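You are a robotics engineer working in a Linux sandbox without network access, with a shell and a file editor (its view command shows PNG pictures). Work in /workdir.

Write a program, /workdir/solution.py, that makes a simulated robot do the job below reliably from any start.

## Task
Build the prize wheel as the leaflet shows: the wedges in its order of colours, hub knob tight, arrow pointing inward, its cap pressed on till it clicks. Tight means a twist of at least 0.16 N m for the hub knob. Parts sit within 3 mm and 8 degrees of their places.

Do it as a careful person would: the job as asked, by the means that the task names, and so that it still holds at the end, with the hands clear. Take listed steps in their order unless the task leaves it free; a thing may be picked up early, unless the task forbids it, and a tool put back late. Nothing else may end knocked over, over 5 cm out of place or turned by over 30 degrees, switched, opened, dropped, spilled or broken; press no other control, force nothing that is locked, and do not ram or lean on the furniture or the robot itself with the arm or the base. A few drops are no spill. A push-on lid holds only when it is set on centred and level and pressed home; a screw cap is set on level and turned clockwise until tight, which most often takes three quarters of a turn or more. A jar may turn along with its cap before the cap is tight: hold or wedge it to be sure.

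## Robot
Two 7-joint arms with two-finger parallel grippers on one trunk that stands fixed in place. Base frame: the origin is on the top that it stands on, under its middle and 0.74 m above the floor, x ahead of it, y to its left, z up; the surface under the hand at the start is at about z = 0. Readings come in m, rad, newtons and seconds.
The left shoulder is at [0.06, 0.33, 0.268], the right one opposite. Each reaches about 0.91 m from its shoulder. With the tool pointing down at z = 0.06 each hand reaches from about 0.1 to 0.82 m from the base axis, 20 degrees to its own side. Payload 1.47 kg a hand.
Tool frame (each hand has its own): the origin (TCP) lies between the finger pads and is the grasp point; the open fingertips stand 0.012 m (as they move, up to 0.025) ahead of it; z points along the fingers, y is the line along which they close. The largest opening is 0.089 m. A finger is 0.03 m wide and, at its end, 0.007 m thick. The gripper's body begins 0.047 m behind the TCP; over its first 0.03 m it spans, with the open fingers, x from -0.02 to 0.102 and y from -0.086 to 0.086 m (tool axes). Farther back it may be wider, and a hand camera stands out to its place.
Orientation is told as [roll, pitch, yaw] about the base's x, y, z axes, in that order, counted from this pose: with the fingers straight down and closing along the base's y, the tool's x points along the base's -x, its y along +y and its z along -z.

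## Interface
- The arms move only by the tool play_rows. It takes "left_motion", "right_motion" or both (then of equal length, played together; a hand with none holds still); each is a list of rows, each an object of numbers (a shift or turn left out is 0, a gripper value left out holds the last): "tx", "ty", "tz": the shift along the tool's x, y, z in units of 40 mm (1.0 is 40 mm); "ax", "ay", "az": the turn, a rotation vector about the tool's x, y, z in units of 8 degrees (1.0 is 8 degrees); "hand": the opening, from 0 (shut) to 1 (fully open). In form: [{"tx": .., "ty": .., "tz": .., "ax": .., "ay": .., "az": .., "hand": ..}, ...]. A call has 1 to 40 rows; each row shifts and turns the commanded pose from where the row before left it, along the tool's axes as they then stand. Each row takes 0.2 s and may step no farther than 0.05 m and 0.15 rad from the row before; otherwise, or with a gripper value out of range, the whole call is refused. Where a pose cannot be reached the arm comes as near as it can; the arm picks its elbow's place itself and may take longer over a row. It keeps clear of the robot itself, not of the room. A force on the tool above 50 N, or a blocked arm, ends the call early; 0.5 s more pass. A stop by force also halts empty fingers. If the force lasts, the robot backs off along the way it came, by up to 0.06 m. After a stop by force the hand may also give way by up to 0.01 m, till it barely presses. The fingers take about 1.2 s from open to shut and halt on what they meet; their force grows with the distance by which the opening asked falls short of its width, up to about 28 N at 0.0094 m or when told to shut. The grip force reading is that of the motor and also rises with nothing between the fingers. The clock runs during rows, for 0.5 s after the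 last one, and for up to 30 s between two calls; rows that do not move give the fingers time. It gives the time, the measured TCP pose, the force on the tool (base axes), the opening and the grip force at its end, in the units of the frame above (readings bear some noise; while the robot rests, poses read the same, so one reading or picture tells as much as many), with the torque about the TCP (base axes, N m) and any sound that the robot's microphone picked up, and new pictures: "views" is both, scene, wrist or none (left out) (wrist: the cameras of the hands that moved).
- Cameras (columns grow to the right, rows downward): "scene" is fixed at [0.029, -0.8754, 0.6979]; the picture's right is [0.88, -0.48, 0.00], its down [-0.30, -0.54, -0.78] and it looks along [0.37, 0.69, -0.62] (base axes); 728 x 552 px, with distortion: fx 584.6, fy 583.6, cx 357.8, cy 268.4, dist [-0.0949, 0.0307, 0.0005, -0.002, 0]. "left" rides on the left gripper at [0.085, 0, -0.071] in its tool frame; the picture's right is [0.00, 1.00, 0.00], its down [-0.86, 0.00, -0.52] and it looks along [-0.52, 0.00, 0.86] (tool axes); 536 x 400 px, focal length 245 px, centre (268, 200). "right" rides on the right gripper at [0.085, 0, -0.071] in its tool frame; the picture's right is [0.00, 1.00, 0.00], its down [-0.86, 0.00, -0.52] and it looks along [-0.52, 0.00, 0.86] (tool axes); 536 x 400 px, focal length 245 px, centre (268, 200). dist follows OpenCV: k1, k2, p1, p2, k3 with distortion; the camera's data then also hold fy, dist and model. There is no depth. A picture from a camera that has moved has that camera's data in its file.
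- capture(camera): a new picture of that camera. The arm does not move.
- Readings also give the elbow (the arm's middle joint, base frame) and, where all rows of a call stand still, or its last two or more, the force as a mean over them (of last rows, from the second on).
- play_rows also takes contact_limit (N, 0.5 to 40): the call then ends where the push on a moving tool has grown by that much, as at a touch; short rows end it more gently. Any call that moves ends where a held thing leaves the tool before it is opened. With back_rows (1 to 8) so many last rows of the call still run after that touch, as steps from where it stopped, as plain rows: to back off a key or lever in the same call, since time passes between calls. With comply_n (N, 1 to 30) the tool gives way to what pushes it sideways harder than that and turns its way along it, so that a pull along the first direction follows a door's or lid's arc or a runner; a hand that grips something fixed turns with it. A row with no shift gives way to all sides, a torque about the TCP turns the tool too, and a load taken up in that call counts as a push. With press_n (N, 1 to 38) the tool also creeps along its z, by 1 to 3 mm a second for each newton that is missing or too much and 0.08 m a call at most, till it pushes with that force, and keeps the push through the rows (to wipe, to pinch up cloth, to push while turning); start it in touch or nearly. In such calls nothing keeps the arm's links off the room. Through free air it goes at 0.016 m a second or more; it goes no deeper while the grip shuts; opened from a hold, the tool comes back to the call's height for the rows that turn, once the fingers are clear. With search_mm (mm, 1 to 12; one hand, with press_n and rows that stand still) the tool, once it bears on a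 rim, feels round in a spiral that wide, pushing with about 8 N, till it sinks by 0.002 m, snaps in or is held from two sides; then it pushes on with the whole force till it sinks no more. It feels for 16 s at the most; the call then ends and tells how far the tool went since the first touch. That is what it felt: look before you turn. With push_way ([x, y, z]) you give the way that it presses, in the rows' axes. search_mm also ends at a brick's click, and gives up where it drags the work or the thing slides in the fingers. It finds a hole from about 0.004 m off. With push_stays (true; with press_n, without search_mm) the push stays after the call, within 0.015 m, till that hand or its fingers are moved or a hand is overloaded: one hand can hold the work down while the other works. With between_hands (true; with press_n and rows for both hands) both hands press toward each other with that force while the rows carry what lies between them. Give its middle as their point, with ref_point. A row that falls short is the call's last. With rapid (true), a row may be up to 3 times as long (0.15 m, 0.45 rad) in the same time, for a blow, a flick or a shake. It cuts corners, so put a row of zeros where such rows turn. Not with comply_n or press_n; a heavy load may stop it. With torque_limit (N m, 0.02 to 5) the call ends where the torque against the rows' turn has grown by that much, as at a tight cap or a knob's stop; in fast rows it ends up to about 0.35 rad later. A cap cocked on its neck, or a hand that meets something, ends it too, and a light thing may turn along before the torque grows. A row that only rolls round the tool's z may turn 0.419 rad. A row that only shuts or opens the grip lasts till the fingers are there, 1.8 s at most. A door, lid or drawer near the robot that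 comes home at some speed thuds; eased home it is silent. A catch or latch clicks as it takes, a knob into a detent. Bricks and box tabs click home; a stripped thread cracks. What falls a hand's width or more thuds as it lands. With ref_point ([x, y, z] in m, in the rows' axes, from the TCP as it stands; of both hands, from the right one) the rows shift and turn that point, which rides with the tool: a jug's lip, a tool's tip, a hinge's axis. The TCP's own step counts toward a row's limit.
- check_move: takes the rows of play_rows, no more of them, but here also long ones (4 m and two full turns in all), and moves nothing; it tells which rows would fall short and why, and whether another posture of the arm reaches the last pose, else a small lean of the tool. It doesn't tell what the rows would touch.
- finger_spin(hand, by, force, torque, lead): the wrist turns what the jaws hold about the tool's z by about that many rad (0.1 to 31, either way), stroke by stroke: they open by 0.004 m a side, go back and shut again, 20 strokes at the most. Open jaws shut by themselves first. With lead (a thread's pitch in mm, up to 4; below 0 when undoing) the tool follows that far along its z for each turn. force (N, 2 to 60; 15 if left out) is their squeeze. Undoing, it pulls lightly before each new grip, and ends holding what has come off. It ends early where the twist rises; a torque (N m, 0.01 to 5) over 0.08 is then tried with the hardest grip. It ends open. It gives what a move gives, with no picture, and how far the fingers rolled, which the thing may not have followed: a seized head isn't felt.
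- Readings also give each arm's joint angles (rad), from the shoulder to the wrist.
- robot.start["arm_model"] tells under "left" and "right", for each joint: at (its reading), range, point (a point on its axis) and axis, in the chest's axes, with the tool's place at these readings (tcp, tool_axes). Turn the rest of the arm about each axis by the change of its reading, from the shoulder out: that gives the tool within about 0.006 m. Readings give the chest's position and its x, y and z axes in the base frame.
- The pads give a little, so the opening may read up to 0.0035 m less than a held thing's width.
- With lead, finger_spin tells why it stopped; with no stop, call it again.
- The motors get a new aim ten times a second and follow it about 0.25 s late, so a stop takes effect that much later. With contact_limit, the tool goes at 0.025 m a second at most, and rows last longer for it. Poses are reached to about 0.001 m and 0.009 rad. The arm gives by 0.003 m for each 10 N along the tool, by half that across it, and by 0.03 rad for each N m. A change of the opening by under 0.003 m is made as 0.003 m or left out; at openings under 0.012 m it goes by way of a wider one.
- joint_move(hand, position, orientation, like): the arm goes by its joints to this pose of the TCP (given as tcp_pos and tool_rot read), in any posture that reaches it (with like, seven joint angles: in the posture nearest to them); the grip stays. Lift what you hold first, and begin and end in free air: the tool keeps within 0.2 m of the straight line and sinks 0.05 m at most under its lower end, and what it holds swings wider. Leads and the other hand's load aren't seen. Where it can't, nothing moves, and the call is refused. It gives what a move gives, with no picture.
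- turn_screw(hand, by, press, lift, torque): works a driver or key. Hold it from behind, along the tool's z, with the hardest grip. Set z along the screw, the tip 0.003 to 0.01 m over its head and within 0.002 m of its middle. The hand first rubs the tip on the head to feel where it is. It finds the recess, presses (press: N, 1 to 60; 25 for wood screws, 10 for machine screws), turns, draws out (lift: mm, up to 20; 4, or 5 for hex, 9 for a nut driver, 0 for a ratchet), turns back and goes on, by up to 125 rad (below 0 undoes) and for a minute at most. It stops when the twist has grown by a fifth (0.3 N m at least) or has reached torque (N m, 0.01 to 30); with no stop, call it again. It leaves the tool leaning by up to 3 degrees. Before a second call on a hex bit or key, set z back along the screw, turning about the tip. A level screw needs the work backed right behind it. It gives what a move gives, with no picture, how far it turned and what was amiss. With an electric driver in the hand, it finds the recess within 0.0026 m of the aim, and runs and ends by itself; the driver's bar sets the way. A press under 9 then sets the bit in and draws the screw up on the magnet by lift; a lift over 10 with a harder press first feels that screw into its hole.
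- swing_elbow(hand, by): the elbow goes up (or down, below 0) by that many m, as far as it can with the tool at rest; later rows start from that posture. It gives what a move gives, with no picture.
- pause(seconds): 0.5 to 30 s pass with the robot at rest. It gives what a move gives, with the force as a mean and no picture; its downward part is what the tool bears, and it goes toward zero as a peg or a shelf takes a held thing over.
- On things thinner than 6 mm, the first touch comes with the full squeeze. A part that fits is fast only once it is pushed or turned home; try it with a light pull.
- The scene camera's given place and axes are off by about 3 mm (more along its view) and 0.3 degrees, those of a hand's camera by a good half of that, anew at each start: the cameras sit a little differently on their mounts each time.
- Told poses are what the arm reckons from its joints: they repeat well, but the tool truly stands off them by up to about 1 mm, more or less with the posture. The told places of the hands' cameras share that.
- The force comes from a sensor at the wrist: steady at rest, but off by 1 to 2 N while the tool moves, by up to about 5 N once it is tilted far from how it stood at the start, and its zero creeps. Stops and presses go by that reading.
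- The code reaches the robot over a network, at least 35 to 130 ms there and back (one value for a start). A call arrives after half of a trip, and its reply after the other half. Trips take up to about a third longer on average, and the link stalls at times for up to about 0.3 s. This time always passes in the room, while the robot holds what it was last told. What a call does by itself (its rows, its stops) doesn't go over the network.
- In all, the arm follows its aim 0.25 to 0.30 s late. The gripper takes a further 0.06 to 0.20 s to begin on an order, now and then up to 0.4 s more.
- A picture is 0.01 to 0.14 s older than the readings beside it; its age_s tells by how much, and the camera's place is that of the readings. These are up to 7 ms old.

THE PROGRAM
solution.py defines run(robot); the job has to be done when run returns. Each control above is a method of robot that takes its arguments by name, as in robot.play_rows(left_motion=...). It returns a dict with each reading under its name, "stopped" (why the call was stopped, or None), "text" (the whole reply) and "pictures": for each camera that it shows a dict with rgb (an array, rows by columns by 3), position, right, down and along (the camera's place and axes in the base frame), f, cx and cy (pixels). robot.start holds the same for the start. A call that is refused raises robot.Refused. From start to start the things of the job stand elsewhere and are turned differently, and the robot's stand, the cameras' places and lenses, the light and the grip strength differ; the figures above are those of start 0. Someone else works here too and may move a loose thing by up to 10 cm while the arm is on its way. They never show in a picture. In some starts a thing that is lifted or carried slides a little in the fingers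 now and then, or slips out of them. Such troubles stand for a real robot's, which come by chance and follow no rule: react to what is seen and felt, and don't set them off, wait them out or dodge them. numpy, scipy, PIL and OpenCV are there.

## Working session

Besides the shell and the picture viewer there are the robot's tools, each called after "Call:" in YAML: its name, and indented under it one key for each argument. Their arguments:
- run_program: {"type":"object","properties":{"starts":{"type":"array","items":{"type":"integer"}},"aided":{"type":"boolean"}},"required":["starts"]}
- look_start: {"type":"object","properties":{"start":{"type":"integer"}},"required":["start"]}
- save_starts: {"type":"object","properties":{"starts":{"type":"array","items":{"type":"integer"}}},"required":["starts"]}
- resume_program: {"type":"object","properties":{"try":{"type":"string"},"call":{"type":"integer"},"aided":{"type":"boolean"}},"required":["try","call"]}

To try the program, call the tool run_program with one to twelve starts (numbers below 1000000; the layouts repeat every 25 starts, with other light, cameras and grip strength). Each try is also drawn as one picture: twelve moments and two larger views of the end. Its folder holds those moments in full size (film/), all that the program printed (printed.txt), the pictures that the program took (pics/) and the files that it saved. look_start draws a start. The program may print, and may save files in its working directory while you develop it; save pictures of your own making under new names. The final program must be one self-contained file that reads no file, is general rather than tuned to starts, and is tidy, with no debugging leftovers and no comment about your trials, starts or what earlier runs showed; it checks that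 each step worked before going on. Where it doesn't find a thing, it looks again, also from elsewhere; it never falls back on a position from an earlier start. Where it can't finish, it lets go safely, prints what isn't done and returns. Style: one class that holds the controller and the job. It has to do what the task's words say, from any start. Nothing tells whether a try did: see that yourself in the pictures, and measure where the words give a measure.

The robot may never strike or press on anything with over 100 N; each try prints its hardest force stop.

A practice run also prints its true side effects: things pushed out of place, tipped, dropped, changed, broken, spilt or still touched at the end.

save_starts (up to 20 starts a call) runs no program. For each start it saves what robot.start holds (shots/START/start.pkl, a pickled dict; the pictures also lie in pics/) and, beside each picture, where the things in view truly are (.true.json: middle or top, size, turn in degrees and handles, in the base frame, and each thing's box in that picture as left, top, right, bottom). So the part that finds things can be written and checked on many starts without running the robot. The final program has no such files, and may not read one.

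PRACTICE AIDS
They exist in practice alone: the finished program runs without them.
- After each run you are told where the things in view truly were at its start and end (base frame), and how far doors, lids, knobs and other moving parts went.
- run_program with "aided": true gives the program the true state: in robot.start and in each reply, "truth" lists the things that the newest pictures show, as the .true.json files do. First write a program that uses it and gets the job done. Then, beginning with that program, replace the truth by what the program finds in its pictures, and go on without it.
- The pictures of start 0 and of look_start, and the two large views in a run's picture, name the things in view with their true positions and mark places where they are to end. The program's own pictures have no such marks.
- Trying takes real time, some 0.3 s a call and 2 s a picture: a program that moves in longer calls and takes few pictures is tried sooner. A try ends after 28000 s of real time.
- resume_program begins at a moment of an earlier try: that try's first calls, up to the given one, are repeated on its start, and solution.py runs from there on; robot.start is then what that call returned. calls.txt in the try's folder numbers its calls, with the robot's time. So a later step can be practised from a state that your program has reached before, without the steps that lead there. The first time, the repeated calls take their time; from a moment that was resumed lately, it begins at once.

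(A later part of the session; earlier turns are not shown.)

View /workdir/tmp/a.png

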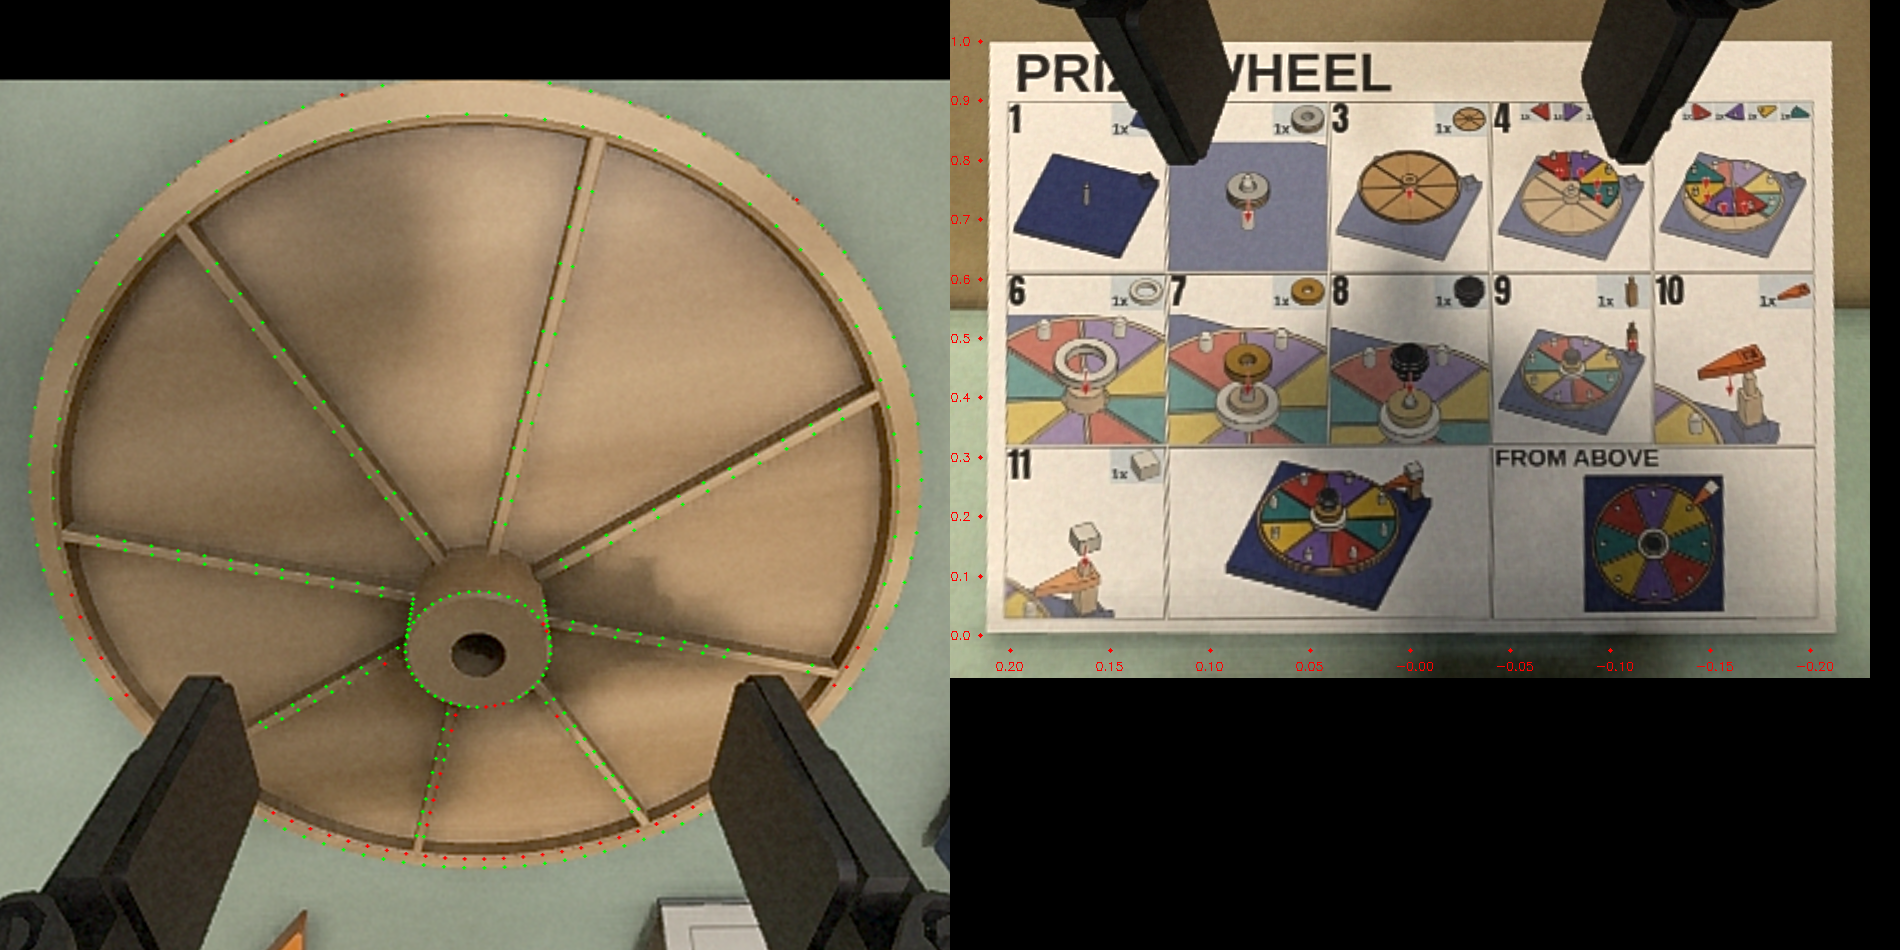

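```bash
cd /workdir && ls -la && cat src/head.py src/geo.py && cat dv.py
```

```text
total 104
drwxr-xr-x  8 agent agent 4096 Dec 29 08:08 .
drwxr-xr-x 22 root  root  4096 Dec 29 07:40 ..
-rw-r--r--  1 agent agent 3896 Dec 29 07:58 devlib.py
-rw-r--r--  1 agent agent 3000 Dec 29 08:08 dims.py
-rw-r--r--  1 agent agent 4639 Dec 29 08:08 dv.py
-rw-r--r--  1 agent agent 1043 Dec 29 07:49 ex1.py
-rw-r--r--  1 agent agent 2360 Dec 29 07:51 ex2.py
-rw-r--r--  1 agent agent 2753 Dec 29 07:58 ex3.py
-rw-r--r--  1 agent agent 1667 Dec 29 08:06 fingercal.py
-rw-r--r--  1 agent agent  834 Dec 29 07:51 grid.py
-rw-r--r--  1 agent agent 1393 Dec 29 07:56 kin0.py
-rw-r--r--  1 agent agent  853 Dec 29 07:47 lay.py
-rw-r--r--  1 agent agent  643 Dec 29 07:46 mont.py
drwxr-xr-x  2 agent agent 4096 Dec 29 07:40 pics
-rw-r--r--  1 agent agent 1496 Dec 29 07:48 plotlay.py
drwxr-xr-x  5 agent agent 4096 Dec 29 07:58 runs
drwxr-xr-x 27 agent agent 4096 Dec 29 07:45 shots
-rw-r--r--  1 agent agent  760 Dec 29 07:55 showlog.py
-rw-r--r--  1 agent agent 6649 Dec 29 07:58 solution.py
drwxr-xr-x  2 agent agent 4096 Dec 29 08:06 src
drwxr-xr-x  3 agent agent 4096 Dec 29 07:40 start0
-rw-r--r--  1 agent agent 1681 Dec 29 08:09 t.py
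drwxr-xr-x  2 agent agent 4096 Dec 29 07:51 tmp
-rw-r--r--  1 agent agent  692 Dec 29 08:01 vis0.py
import cv2
import numpy as np
from numpy.linalg import inv, norm
from scipy.spatial.transform import Rotation

X, Y, Z = np.eye(3)
FAINT_EDGE = 2.0
def turn(axis, angle):
    """Rotation matrices about one axis, for one angle or an array of them."""
    return Rotation.from_rotvec(np.multiply.outer(angle, np.asarray(axis, float))).as_matrix()


def frame(position=(0, 0, 0), yaw=0.0, axes=None):
    T = np.eye(4)
    T[:3, :3] = turn(Z, yaw) if axes is None else axes
    T[:3, 3] = position
    return T


def apply(T, points):
    return np.asarray(points, float) @ T[:3, :3].T + T[:3, 3]


def yaw_of(T):
    return np.arctan2(T[1, 0], T[0, 0])


def wrap(angle, period=2 * np.pi):
    return (angle + period / 2) % period - period / 2


def circle(radius, centre=(0, 0), count=48):
    a = np.arange(count) * 2 * np.pi / count
    return np.c_[np.cos(a), np.sin(a)] * radius + centre


def square(side, centre=(0, 0), yaw=0.0):
    a = yaw + np.pi / 4 + np.arange(4) * np.pi / 2
    return np.c_[np.cos(a), np.sin(a)] * side / np.sqrt(2) + centre


def line(start, end, face_a, face_b, step):
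    """Samples of the edge between two faces, as rows of point, tangent and both normals."""
    start, end = np.asarray(start, float), np.asarray(end, float)
    length = norm(end - start)
    count = max(1, int(length / step))
    share = (np.arange(count) + 0.5) / count
    rest = np.r_[(end - start) / length, face_a, face_b]
    return np.c_[start + np.outer(share, end - start), np.tile(rest, (count, 1))]


def prism(outline, low, high, step=0.002, foot=True, sides=True, holes=()):
    """An upright convex solid: the edges that a camera may see, and its corners."""
    edges = []
    for ring, outer in [(outline, True)] + [(hole[::-1], False) for hole in holes]:
        ahead = np.roll(ring, -1, axis=0)
        normals = np.cross(np.c_[ahead - ring, np.zeros(len(ring))], Z)
        normals /= norm(normals, axis=1)[:, None]
        for a, b, n, before in zip(ring, ahead, normals, np.roll(normals, 1, axis=0)):
            edges.append(line([*a, high], [*b, high], n, Z, step))
            if outer and foot:
                edges.append(line([*a, low], [*b, low], n, -Z, step))
            if outer and sides:
                edges.append(line([*a, low + 0.001], [*a, high - 0.001], n, before, step))
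    corners = np.vstack([np.c_[outline, np.full(len(outline), z)] for z in (low, high)])
    return np.vstack(edges), corners


def project(view, points):
    """Pixel positions of points in the base frame; far outside for those behind the camera."""
    local = (np.asarray(points, float) - view["pose"][:3, 3]) @ view["pose"][:3, :3]
    depth = np.maximum(local[..., 2], 1e-4)
    x, y = local[..., 0] / depth, local[..., 1] / depth
    k1, k2, p1, p2, k3 = view["dist"]
    if k1:
        r = np.minimum(x * x + y * y, 2.0)
        gain = 1 + r * (k1 + r * (k2 + r * k3))
        x, y = (x * gain + 2 * p1 * x * y + p2 * (r + 2 * x * x),
                y * gain + 2 * p2 * x * y + p1 * (r + 2 * y * y))
    return np.clip(np.stack([x, y], -1) * view["focal"] + view["centre"], -2e3, 2e3)


def unproject(view, pixels, height):
    """Where the rays through these pixels meet a level plane; NaN where they do not."""
    K = np.diag([*view["focal"], 1.0])
    K[:2, 2] = view["centre"]
    flat = cv2.undistortPoints(np.asarray(pixels, float).reshape(-1, 1, 2), K, view["dist"])
    rays = np.c_[flat[:, 0], np.ones(len(flat))] @ view["pose"][:3, :3].T
    eye = view["pose"][:3, 3]
    return eye + rays * ((height - eye[2]) / np.where(rays[:, 2] < -0.05, rays[:, 2], np.nan))[:, None]


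def sample(image, pixels):
    """Bilinear values at an array of pixel positions; zero outside the image."""
    flat = np.asarray(pixels, np.float32).reshape(-1, 2)
    padded = np.resize(flat, (-(-len(flat) // 1024), 1024, 2))
    values = cv2.remap(image, padded, None, cv2.INTER_LINEAR)
    return values.reshape(-1, *image.shape[2:])[:len(flat)].reshape(pixels.shape[:-1] + image.shape[2:])


def paint(mask, view, corners, value=1):
    hull = cv2.convexHull(np.round(project(view, corners)).astype(np.int32))
    cv2.fillConvexPoly(mask, hull, value)


def visible_edges(model, T, view, hidden=None):
    """The edge samples of a model at pose T that this view shows."""
    eye = apply(inv(T), view["pose"][:3, 3])
    mask = view["hidden"].copy() if hidden is None else view["hidden"] | hidden
    found = []
    for edges, corners in model[::-1]:
        sight = eye - edges[:, :3]
        front_a = np.sum(sight * edges[:, 6:9], 1) > 0
        front_b = np.sum(sight * edges[:, 9:12], 1) > 0
        seen = edges[(front_a != front_b) | (front_a & (edges[:, 11] > 0.5))]
        if len(seen):
            free = 1 - cv2.dilate(mask, np.ones((5, 5), np.uint8))
            found.append(seen[sample(free, project(view, apply(T, seen[:, :3]))) > 0])
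        if len(corners):
            paint(mask, view, apply(T, corners))
    return np.vstack(found) if found else np.zeros((0, 12))


def edge_normals(view, T, edges):
    """Pixel positions of edge samples and the unit normals of the edges there."""
    uv = project(view, apply(T, edges[:, :3]))
    along = project(view, apply(T, edges[:, :3] + 1e-4 * edges[:, 3:6])) - uv
    along /= norm(along, axis=1)[:, None] + 1e-12
    return uv, along[:, ::-1] * [1, -1]


def trace(view, uv, normal, reach):
    """Signed distance along each normal to the clearest colour step nearby, and its strength."""
    steps = np.arange(-reach - 0.5, reach + 0.6, 0.5)
    spots = uv[:, None] + steps[None, :, None] * normal[:, None]
    along = normal[:, None, ::-1] * [1, -1]
    slope = sum(sample(view["du"], spots + k * along) * normal[:, None, :1]
                + sample(view["dv"], spots + k * along) * normal[:, None, 1:] for k in (-1, 0, 1))
    strength = norm(slope, axis=2) / 3
    left, mid, right = strength[:, :-2], strength[:, 1:-1], strength[:, 2:]
    merit = np.where((mid > left) & (mid >= right), mid, 0) * np.exp(-0.7 * (steps[1:-1] / reach) ** 2)
    rows, best = np.arange(len(uv)), merit.argmax(1)
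    a, b, c = left[rows, best], mid[rows, best], right[rows, best]
    offset = steps[1:-1][best] + 0.25 * np.clip((a - c) / np.minimum(a - 2 * b + c, -1e-6), -1, 1)
    return offset, np.where(merit[rows, best] > 0, b, 0)


def nudged(T, change):
    """T shifted and turned about its own origin, by a change given in its own axes."""
    return T @ frame(change[:3], axes=Rotation.from_rotvec(change[3:]).as_matrix())


def refine(model, T, views, spread, reaches=(4, 3, 2, 2), hidden=None):
    """Fit a model's edges to the pictures, held near T by a spread for each of its six freedoms.

    Gives the pose and the share of the visible edges that the pictures confirm.
    """
    spread, change, support = np.asarray(spread, float), np.zeros(6), 0.0
    for reach in reaches:
        now, rows = nudged(T, change), []
        for view in views:
            edges = visible_edges(model, now, view, hidden)
            if len(edges):
                uv, normal = edge_normals(view, now, edges)
                slopes = [np.sum((project(view, apply(nudged(T, change + 1e-5 * unit), edges[:, :3]))
                                  - uv) * normal, 1) / 1e-5 for unit in np.eye(6)]
                rows.append(np.c_[np.transpose(slopes), np.transpose(trace(view, uv, normal, reach))])
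        if sum(map(len, rows)) < 8:
            return T, 0.0
        rows = np.vstack(rows)
        J, offset, strength = rows[:, :6] * spread, rows[:, 6], rows[:, 7]
        trust, step = np.clip((strength - FAINT_EDGE) / 6, 0, 1), np.zeros(6)
        for scale in np.array([1, 0.6, 0.4, 0.3, 0.25, 0.25]) * reach:
            weight = trust / (1 + ((offset - J @ step) / scale) ** 2) ** 2
            step = np.linalg.solve((J.T * weight) @ J + np.eye(6), (J.T * weight) @ offset - change / spread)
        change = change + step * spread
        support = np.mean((np.abs(offset - J @ step) < 0.9) & (strength > FAINT_EDGE))
    return nudged(T, change), support


def search(model, T, views, radius, turns=(0.0,), hidden=None):
    """The pose on a grid of shifts and turns round T whose edges lie best on those of the pictures."""
    pixel = min(norm(view["pose"][:3, 3] - T[:3, 3]) / view["focal"][0] for view in views)
    ticks = np.linspace(-radius, radius, 2 * int(np.clip(radius / (1.5 * pixel), 1, 12)) + 1)
    shifts = np.stack(np.meshgrid(ticks, ticks, [0.0]), -1).reshape(-1, 3) @ T[:3, :3].T
    best = (-1.0, T)
    for angle in turns:
        turned, total, count = T @ frame(yaw=angle), np.zeros(len(shifts)), 10
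        for view in views:
            edges = visible_edges(model, turned, view, hidden)
            edges = edges[::len(edges) // 100 + 1]
            if len(edges):
                normal = edge_normals(view, turned, edges)[1]
                uv = project(view, apply(turned, edges[:, :3]) + shifts[:, None])
                slope = norm(sample(view["du"], uv) * normal[:, :1] + sample(view["dv"], uv) * normal[:, 1:], axis=2)
                total, count = total + np.sum(slope / (slope + 8), 1), count + len(edges)
        if total.max() / count > best[0]:
            best = (total.max() / count, frame(shifts[total.argmax()]) @ turned)
    return best[1]
import pickle,sys
exec(open('/workdir/src/head.py').read());exec(open('/workdir/src/geo.py').read())
np.set_printoptions(precision=2,suppress=True,linewidth=200)
MOUNT=frame([.085,0,-.071],axes=np.array([[0,1,0],[-.85588,0,-.51718],[-.51718,0,.85588]]).T)
def tip(w): return 0.012+np.sqrt(.055**2-(w/2-.0089)**2)-.042
def mkview(rep,h,mount=MOUNT,mask=True):
    c=rep['pictures'][h];A=Rotation.from_matrix(np.c_[c['right'],c['down'],c['along']]).as_matrix()
    v=dict(rgb=c['rgb'],focal=np.array([c['f'],c.get('fy',c['f'])]),centre=np.array([c['cx'],c['cy']])-.5,dist=np.array(c.get('dist',[0]*5),float))
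    v['hidden']=np.zeros(c['rgb'].shape[:2],np.uint8)
    if h=='scene': v['pose']=frame(c['position'],axes=A)
    else:
        v['tool']=frame(rep[h+'_tcp_pos'],axes=A@MOUNT[:3,:3].T);v['pose']=v['tool']@mount;w=v['w']=rep[h+'_gripper_width']
        if mask:
            for s in(1,-1):
                paint(v['hidden'],v,apply(v['tool'],[[x,s*(w/2+y),tip(w)-z] for x in(-.016,.016) for y,z in((0,0),(.008,0),(0,.055),(.012,.035),(.02,.055))]))
            v['hidden'][320:]=1
    f=cv2.GaussianBlur(c['rgb'].astype(np.float32),(0,0),.6)@np.array([[.33,.9,-.45],[.34,-.9,-.45],[.33,0,.9]],np.float32)
    v['du']=cv2.Sobel(f,-1,1,0,scale=1/8);v['dv']=cv2.Sobel(f,-1,0,1,scale=1/8)
    return v
def overlay(v,model,T,size=None,sc=4,tr=True,gamma=.7):
    e=visible_edges(model,T,v);uv,n=edge_normals(v,T,e)
    if len(e)==0: return np.zeros((50,50,3),np.uint8)
    c=(uv.min(0)+uv.max(0))/2;size=size or int(np.ptp(uv,axis=0).max()+24)
    sc=400/size if sc is None else sc
    M=np.array([[sc,0,size*sc/2-c[0]*sc],[0,sc,size*sc/2-c[1]*sc]])
    im=cv2.warpAffine((255*(v['rgb'][:,:,::-1]/255.)**gamma).astype(np.uint8),M,(int(round(size*sc)),)*2,flags=cv2.INTER_CUBIC)
    o,s=trace(v,uv,n,2)
    for p,oo,ss in zip(uv,o,s):
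        q=M@[*p,1];cv2.circle(im,(int(q[0]*16),int(q[1]*16)),20,(0,255,0) if abs(oo)<.9 and ss>FAINT_EDGE else (0,0,255),-1,cv2.LINE_AA,4)
    return im
def sheet(ims,cols,out='/workdir/tmp/a.png'):
    H=max(i.shape[0] for i in ims);W=max(i.shape[1] for i in ims)
    ims=[cv2.copyMakeBorder(i,0,H-i.shape[0],0,W-i.shape[1],0) for i in ims]
    while len(ims)%cols: ims.append(ims[0]*0)
    cv2.imwrite(out,np.vstack([np.hstack(ims[j:j+cols]) for j in range(0,len(ims),cols)]))
def start(i): return pickle.load(open(f'/workdir/shots/{i}/start.pkl','rb'))
def fingers(w=.0888):
    t=tip(w);E=[];N=(Z,-Z)
    for s in(1,-1):
        y=s*w/2
        E+=[line([.011,y,t-.00135],[-.011,y,t-.00135],*N,.001),
            line([-.0146,y,t-.004],[-.0146,y,t-.030],*N,.001),
            line([.0135,y+s*.002,t],[.0135,y+s*.0055,t],*N,.0005),
            line([.015,y+s*.00734,t-.002],[.015,y+s*.00734,t-.012],*N,.001),
            line([.015,y+s*.00826,t-.017],[.015,y+s*.00826,t-.035],*N,.001)]
    return [(np.vstack(E),[])]
def vec(T): return np.r_[T[:3,3],Rotation.from_matrix(T[:3,:3]).as_rotvec()]*1e3
def fingermount(reps,h):
    V=[mkview(r,h,mask=False) for r in reps]
    for v in V: v['pose']=MOUNT
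    T,s=refine(fingers(),np.eye(4),V,[.002,.002,.002,.002,.002,.002],(8,6,4,3,2,2))
    return inv(T)@MOUNT,vec(T),s
def dimfit(build,d0,T,views,free=(1,1,.001,0,0,1),iters=(5,4,3,2,2,2),show=True):
    keys=list(d0);d=np.array([d0[k] for k in keys],float);free=np.array(free,float)
    B=lambda d:build(**{k:x*1e-3 for k,x in zip(keys,d)})
    def flat(M): return np.vstack([e for e,_ in M])
    for reach in iters:
        M=B(d);A=flat(M);Ms=[flat(B(d+u*1e-4)) for u in np.eye(len(d))]
        k=0;Mi=[]
        for e,c in M: Mi.append((np.c_[e,np.arange(k,k+len(e))],c));k+=len(e)
        rows=[]
        for v in views:
            e=visible_edges(Mi,T,v)
            if len(e)==0: continue
            idx=e[:,12].astype(int);uv,n=edge_normals(v,T,e);o,s=trace(v,uv,n,reach)
            J=[((project(v,apply(nudged(T,u*1e-5),e[:,:3]))-uv)*n).sum(1)/1e-2*(f>0) for u,f in zip(np.eye(6),free)]
            J+=[((project(v,apply(T,m[idx,:3]))-uv)*n).sum(1)/1e-4 if len(m)==len(A) else uv[:,0]*0 for m in Ms]
            rows.append(np.c_[np.array(J).T,o,s])
        rows=np.vstack(rows);J,o,s=rows[:,:-2],rows[:,-2],rows[:,-1];st=np.zeros(J.shape[1])
        for sc in np.array([1,.6,.4,.3,.25])*reach:
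            w=np.clip((s-2)/6,0,1)/(1+((o-J@st)/sc)**2)**2
            st=np.linalg.solve((J.T*w)@J+np.diag(np.r_[[1e-3,1e-3,.2,1e-3,1e-3,1e-4],[.2]*len(d)]),(J.T*w)@o)
        T=nudged(T,st[:6]*1e-3);d=d+st[6:]
    r=o-J@st
    print(vec(T),{k:round(float(x),2) for k,x in zip(keys,d)},'sup',np.mean((abs(r)<.9)&(s>2)).round(2),'rms',np.sqrt((w*r*r).sum()/w.sum()).round(2))
    return B(d),T
```

```bash
cd /workdir && cat devlib.py && cat lay.py && cat grid.py && cat showlog.py && cat ex3.py && ls runs runs/*
```

```text
import numpy as np, pickle, time
from scipy.spatial.transform import Rotation as Rot
R0=np.diag([-1.,1,-1])
def rpy(r): return Rot.from_euler('xyz',r).as_matrix()@R0
def torpy(R): return Rot.from_matrix(R@R0).as_euler('xyz')
class D:
    def __init__(s,robot):
        s.r=robot; s.last=robot.start; s.log=[robot.start]; s.t0=time.time()
    def note(s,rep,tag=''):
        s.last=rep; rep['tag']=tag; s.log.append(rep); return rep
    def pose(s,h): return np.array(s.last[h+'_tcp_pos']), rpy(s.last[h+'_tool_rot'])
    def rows(s,h,p,R,step=0.04,hand=None,astep=0.13):
        p0,Ra=s.pose(h); p=np.array(p,float)
        rv=Rot.from_matrix(Ra.T@R).as_rotvec()
        n=int(max(1,np.ceil(np.linalg.norm(p-p0)/step),np.ceil(np.linalg.norm(rv)/astep)))
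        out=[];Rc=Ra
        for i in range(n):
            t=Rc.T@(p-p0)/n/0.04; a=np.degrees(rv/n)/8
            d=dict(tx=t[0],ty=t[1],tz=t[2],ax=a[0],ay=a[1],az=a[2]); d={k:float(v) for k,v in d.items()}
            if hand is not None: d['hand']=hand
            out.append(d); Rc=Rc@Rot.from_rotvec(rv/n).as_matrix()
        return out
    def go(s,h,p,R,step=0.04,hand=None,tag='',**kw):
        rows=s.rows(h,p,R,step,hand)
        while rows:
            rep=s.note(s.r.play_rows(**{h+'_motion':rows[:40]},**kw),tag); rows=rows[40:]
        q,Rq=s.pose(h)
        print(f"[{time.time()-s.t0:.0f}s t={rep['t']}] go {tag}",h,np.round(p,4),'err',np.round((q-p)*1e3,1),np.round(Rot.from_matrix(Rq@R.T).as_rotvec(),4),rep['stopped'],rep[h+'_joint angles'],rep[h+'_force'])
        return rep
    def cap(s,h,tag=''):
        rep=s.r.capture(camera=h); rep['tag']=tag; s.log.append(rep); return rep
    def save(s): pickle.dump(s.log,open('log.pkl','wb'))

def rot(axis,a):
    return Rot.from_rotvec(np.multiply.outer(a,np.array(axis,float))).as_matrix()
class Kin:
    def __init__(s,m,chest):
        R=np.eye(3);t=np.array(chest);P=[];A=[]
        for a,p,d in zip(np.array(m['axis']),np.array(m['point']),-np.array(m['at'])):
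            P.append(R@p+t);A.append(R@a);Q=rot(a/np.linalg.norm(a),d);t=t+R@(p-Q@p);R=R@Q
        T=R@m['tcp']+t
        s.S=P[1];s.up=(P[3]-P[1])*[1,0,1];s.fore=(P[4]-P[3])*[1,0,1];s.hand=(T-P[4])*[1,0,1]
        s.sign=np.round(np.sum(A,1));s.lim=np.array(m['range'])
    def fk(s,q):
        q=np.atleast_2d(q)*s.sign;Z,Y=[0,0,1],[0,1,0]
        F3=rot(Z,q[:,0])@rot(Y,q[:,1])@rot(Z,q[:,2]);F4=F3@rot(Y,q[:,3]);F6=F4@rot(Z,q[:,4])@rot(Y,q[:,5])
        E=s.S+F3@s.up;W=E+F4@s.fore
        return W+F6@s.hand,F6@rot(Z,q[:,6]+np.pi),E,W
    def ik(s,p,R,n=180):
        a=np.linspace(0,2*np.pi,n,endpoint=False)
        a=np.tile(a,2);br=np.repeat([1,-1],n)
        z=R[:,2];x6=np.outer(np.cos(a),R[:,0])+np.outer(np.sin(a),R[:,1]);y6=np.cross(z,x6)
        q7=np.pi-a
        v=p-s.hand[2]*z-s.hand[0]*x6-s.S
        with np.errstate(invalid='ignore'):
            c=((v*v).sum(1)-s.up@s.up-s.fore@s.fore)/(2*np.linalg.norm(s.up)*np.linalg.norm(s.fore))
            q4=np.arccos(c)+np.arctan2(s.up[0],s.up[2])-np.arctan2(s.fore[0],s.fore[2])
            vx=s.up[0]*np.cos(q4)-s.up[2]*np.sin(q4)+s.fore[0];vz=s.up[0]*np.sin(q4)+s.up[2]*np.cos(q4)+s.fore[2]
            A=(v*x6).sum(1);B=v@z
            q6=np.arctan2(-A,B)+br*np.arccos(vz/np.hypot(A,B))
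        z5=-np.sin(q6)[:,None]*x6+np.cos(q6)[:,None]*z;x5=np.cross(y6,z5)
        x4=(v-vz[:,None]*z5)/vx[:,None];y4=np.cross(z5,x4)
        q5=np.arctan2((x5*y4).sum(1),(x5*x4).sum(1))
        z3=-np.sin(q4)[:,None]*x4+np.cos(q4)[:,None]*z5;x3=np.cross(y4,z3)
        q1=np.arctan2(z3[:,1],z3[:,0]);q2=np.arccos(np.clip(z3[:,2],-1,1));q3=np.arctan2(y4[:,2],-x3[:,2])
        Q=np.vstack([np.c_[q1,q2,q3,q4,q5,q6,q7],np.c_[q1+np.pi,-q2,q3+np.pi,q4,q5,q6,q7]])*s.sign
        mid=s.lim.mean(1);Q=(Q-mid+np.pi)%(2*np.pi)-np.pi+mid
        return Q[((Q>s.lim[:,0])&(Q<s.lim[:,1])).all(1)]
    def margin(s,Q): return np.minimum(Q-s.lim[:,0],s.lim[:,1]-Q)
import json,glob,pickle,numpy as np
def things(i):
    T={}
    for c in ['scene','left','right']:
        for t in json.load(open(f'shots/{i}/pics/000_{c}.true.json'))['things']:
            T[(t['name'],tuple(t['centre']))]=t
    return list(T.values())
if __name__=='__main__':
    import collections
    A=collections.defaultdict(list)
    for i in range(25):
        T=things(i)
        s=pickle.load(open(f'shots/{i}/start.pkl','rb'))
        print(i,len(T),s['left_tcp_pos'],s['right_tcp_pos'],s['pictures']['left']['f'],s['pictures']['right']['f'],[ (t['centre'][:2],t['yaw']) for t in T if t['name']=='wheel base'], s['arm_model']['left']['point'][0],s['text'].split('\n')[-2])
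        for t in T: A[t['name']].append(t['centre']+t['size']+[t['yaw'],t['tilt']])
    for k,v in A.items():
        v=np.array(v);print(k,len(v),v.min(0),v.max(0))
import sys,cv2,numpy as np
# grid.py out cols scale files...   (file may end in :r for 180 turn, or :x0,y0,x1,y1)
out,cols,sc=sys.argv[1],int(sys.argv[2]),float(sys.argv[3])
ims=[]
for f in sys.argv[4:]:
    p=f.split(':'); im=cv2.imread(p[0])
    for o in p[1:]:
        if o=='r': im=im[::-1,::-1]
        else:
            a=list(map(int,o.split(','))); im=im[a[1]:a[3],a[0]:a[2]]
    im=cv2.resize(im,None,fx=sc,fy=sc,interpolation=cv2.INTER_CUBIC if sc>=1 else cv2.INTER_AREA)
    cv2.putText(im,p[0].split('/')[-1][:-4],(4,14),0,.5,(0,0,255),1)
    ims.append(im)
H=max(i.shape[0] for i in ims);W=max(i.shape[1] for i in ims)
ims=[cv2.copyMakeBorder(i,0,H-i.shape[0],0,W-i.shape[1],0) for i in ims]
while len(ims)%cols: ims.append(ims[0]*0)
cv2.imwrite(out,np.vstack([np.hstack(ims[j:j+cols]) for j in range(0,len(ims),cols)]))
import sys,pickle,cv2,numpy as np
# showlog.py run cols scale crop(w,h) idx:u,v ...
L=pickle.load(open(sys.argv[1]+'/log.pkl','rb')); cols=int(sys.argv[2]); sc=float(sys.argv[3]); w,h=map(int,sys.argv[4].split(','))
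ims=[]
for a in sys.argv[5:]:
    i,*c=a.split(':'); p=list(L[int(i)]['pictures'].values())[0]; im=p['rgb'][:,:,::-1]
    u,v=map(int,c[0].split(',')) if c else (268,200)
    im=cv2.getRectSubPix(np.ascontiguousarray(im),(w,h),(u,v))
    im=(255*(im/255.)**0.7).astype(np.uint8)
    im=cv2.resize(im,None,fx=sc,fy=sc,interpolation=cv2.INTER_CUBIC); cv2.putText(im,i,(4,14),0,.5,(0,0,255),1); ims.append(im)
while len(ims)%cols: ims.append(ims[0]*0)
cv2.imwrite('tmp/a.png',np.vstack([np.hstack(ims[j:j+cols]) for j in range(0,len(ims),cols)]))
def run(robot):
    d=D(robot); np.set_printoptions(precision=3,suppress=True,linewidth=200)
    K={h:Kin(robot.start['arm_model'][h],[0,0,.268]) for h in('left','right')}
    def jm(h,p,R,flip=False,tag='',pref=None):
        k=K[h];Q=k.ik(np.array(p),R);_,_,E,W=k.fk(Q);m=k.margin(Q).min(1)
        q0=np.array(d.last[h+'_joint angles'])
        c=-10*np.minimum(m,.3)-2*E[:,2]+0.1*np.abs(Q-q0).sum(1)+100*((Q[:,5]<0)!=flip)
        q=Q[np.argmin(c)];t0=d.last['t']
        try: r=d.note(robot.joint_move(hand=h,position=list(map(float,p)),orientation=list(map(float,torpy(R))),like=list(map(float,q))),tag)
        except robot.Refused as e: print('REFUSED',tag,q0,q,e);return
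        print(f"[{time.time()-d.t0:.0f}s] jm",tag,'dt',round(r['t']-t0,1),'from',q0,'want',q,'got',np.array(r[h+'_joint angles']),'err',(d.pose(h)[0]-p)*1e3,r['stopped'],r['text'].split('\n')[-1][:100])
    try:
        h='right'
        jm(h,[0.45,-0.45,0.2],rpy([0,0,-2.5]),tag='mid')
        # fingertip touch
        for w in (1,0.65,0.45,0.15,0):
            d.go(h,[0.5,-0.45,0.035],rpy([0,0,-2.5]),hand=w)
            d.note(robot.play_rows(right_motion=[dict(hand=w)]))
            r=d.note(robot.play_rows(right_motion=[dict(tz=0.05)]*14,contact_limit=4,views='wrist'),'touch')
            print(w,r['right_gripper_width'],r['right_tcp_pos'],r['right_force'],r['stopped'],r['t'])
        print(r['text'])
        d.go(h,[0.5,-0.45,0.2],rpy([0,0,-2.5]),hand=0.7)
        jm(h,[0.178,-0.388,0.13],rpy([0,0,-0.45+0.6]),True,tag='bearing flip')
        jm(h,[0.178,-0.388,0.13],rpy([0,0,-0.45+1.57]),True,tag='bearing flip')
        d.cap('scene')
        R=d.pose(h)[1]
        print(robot.check_move(right_motion=d.rows(h,[0.178,-0.388,0.03],R))['text'])
        d.go(h,[0.178,-0.388,0.05],R,views='both')
        d.go(h,[0.178,-0.388,0.13],R)
        jm(h,[0.178,-0.388,0.13],rpy([0,0,-0.45+2.6]),True,tag='bearing flip')
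        jm(h,[0.149,-0.242,0.13],rpy([0,0,0.78+2.6]),True,tag='ring flip')
        R=d.pose(h)[1]
        d.go(h,[0.149,-0.242,0.05],R,views='both')
        d.go(h,[0.149,-0.242,0.15],R)
        jm(h,[0.385,0.033,0.15],rpy([0,0,0.78+2.6]),True,tag='axle flip')
        d.cap('scene')
        jm(h,[0.385,0.033,0.15],rpy([0,0,0.78+2.6]),False,tag='axle unflip')
        jm(h,[0.3,-0.33,0.3],rpy([0,0,3]),False,tag='home')
        jm(h,[0.3,-0.33,0.3],rpy([0,0,0.2]),False,tag='yaw')
        jm(h,[0.3,-0.33,0.3],rpy([0,0,-0.2]),False,tag='yaw')
        jm(h,[0.06,-0.6,0.3],rpy([0,0,1.57]),False,tag='park')
        h='left'
        jm(h,[0.385,0.033,0.15],rpy([0,0,2]),False,tag='axle')
        jm(h,[0.149,-0.242,0.13],rpy([0,0,0]),False,tag='ring')
        d.go(h,[0.149,-0.242,0.05],d.pose(h)[1],views='both')
    finally:
        d.save()
runs:
003_start19
004_start19
005_start19

runs/003_start19:
calls.txt
film
film.png
log.pkl
pics
printed.txt
solution.py

runs/004_start19:
calls.txt
film
film.png
log.pkl
pics
printed.txt
solution.py

runs/005_start19:
calls.txt
film
film.png
log.pkl
pics
printed.txt
solution.py
```

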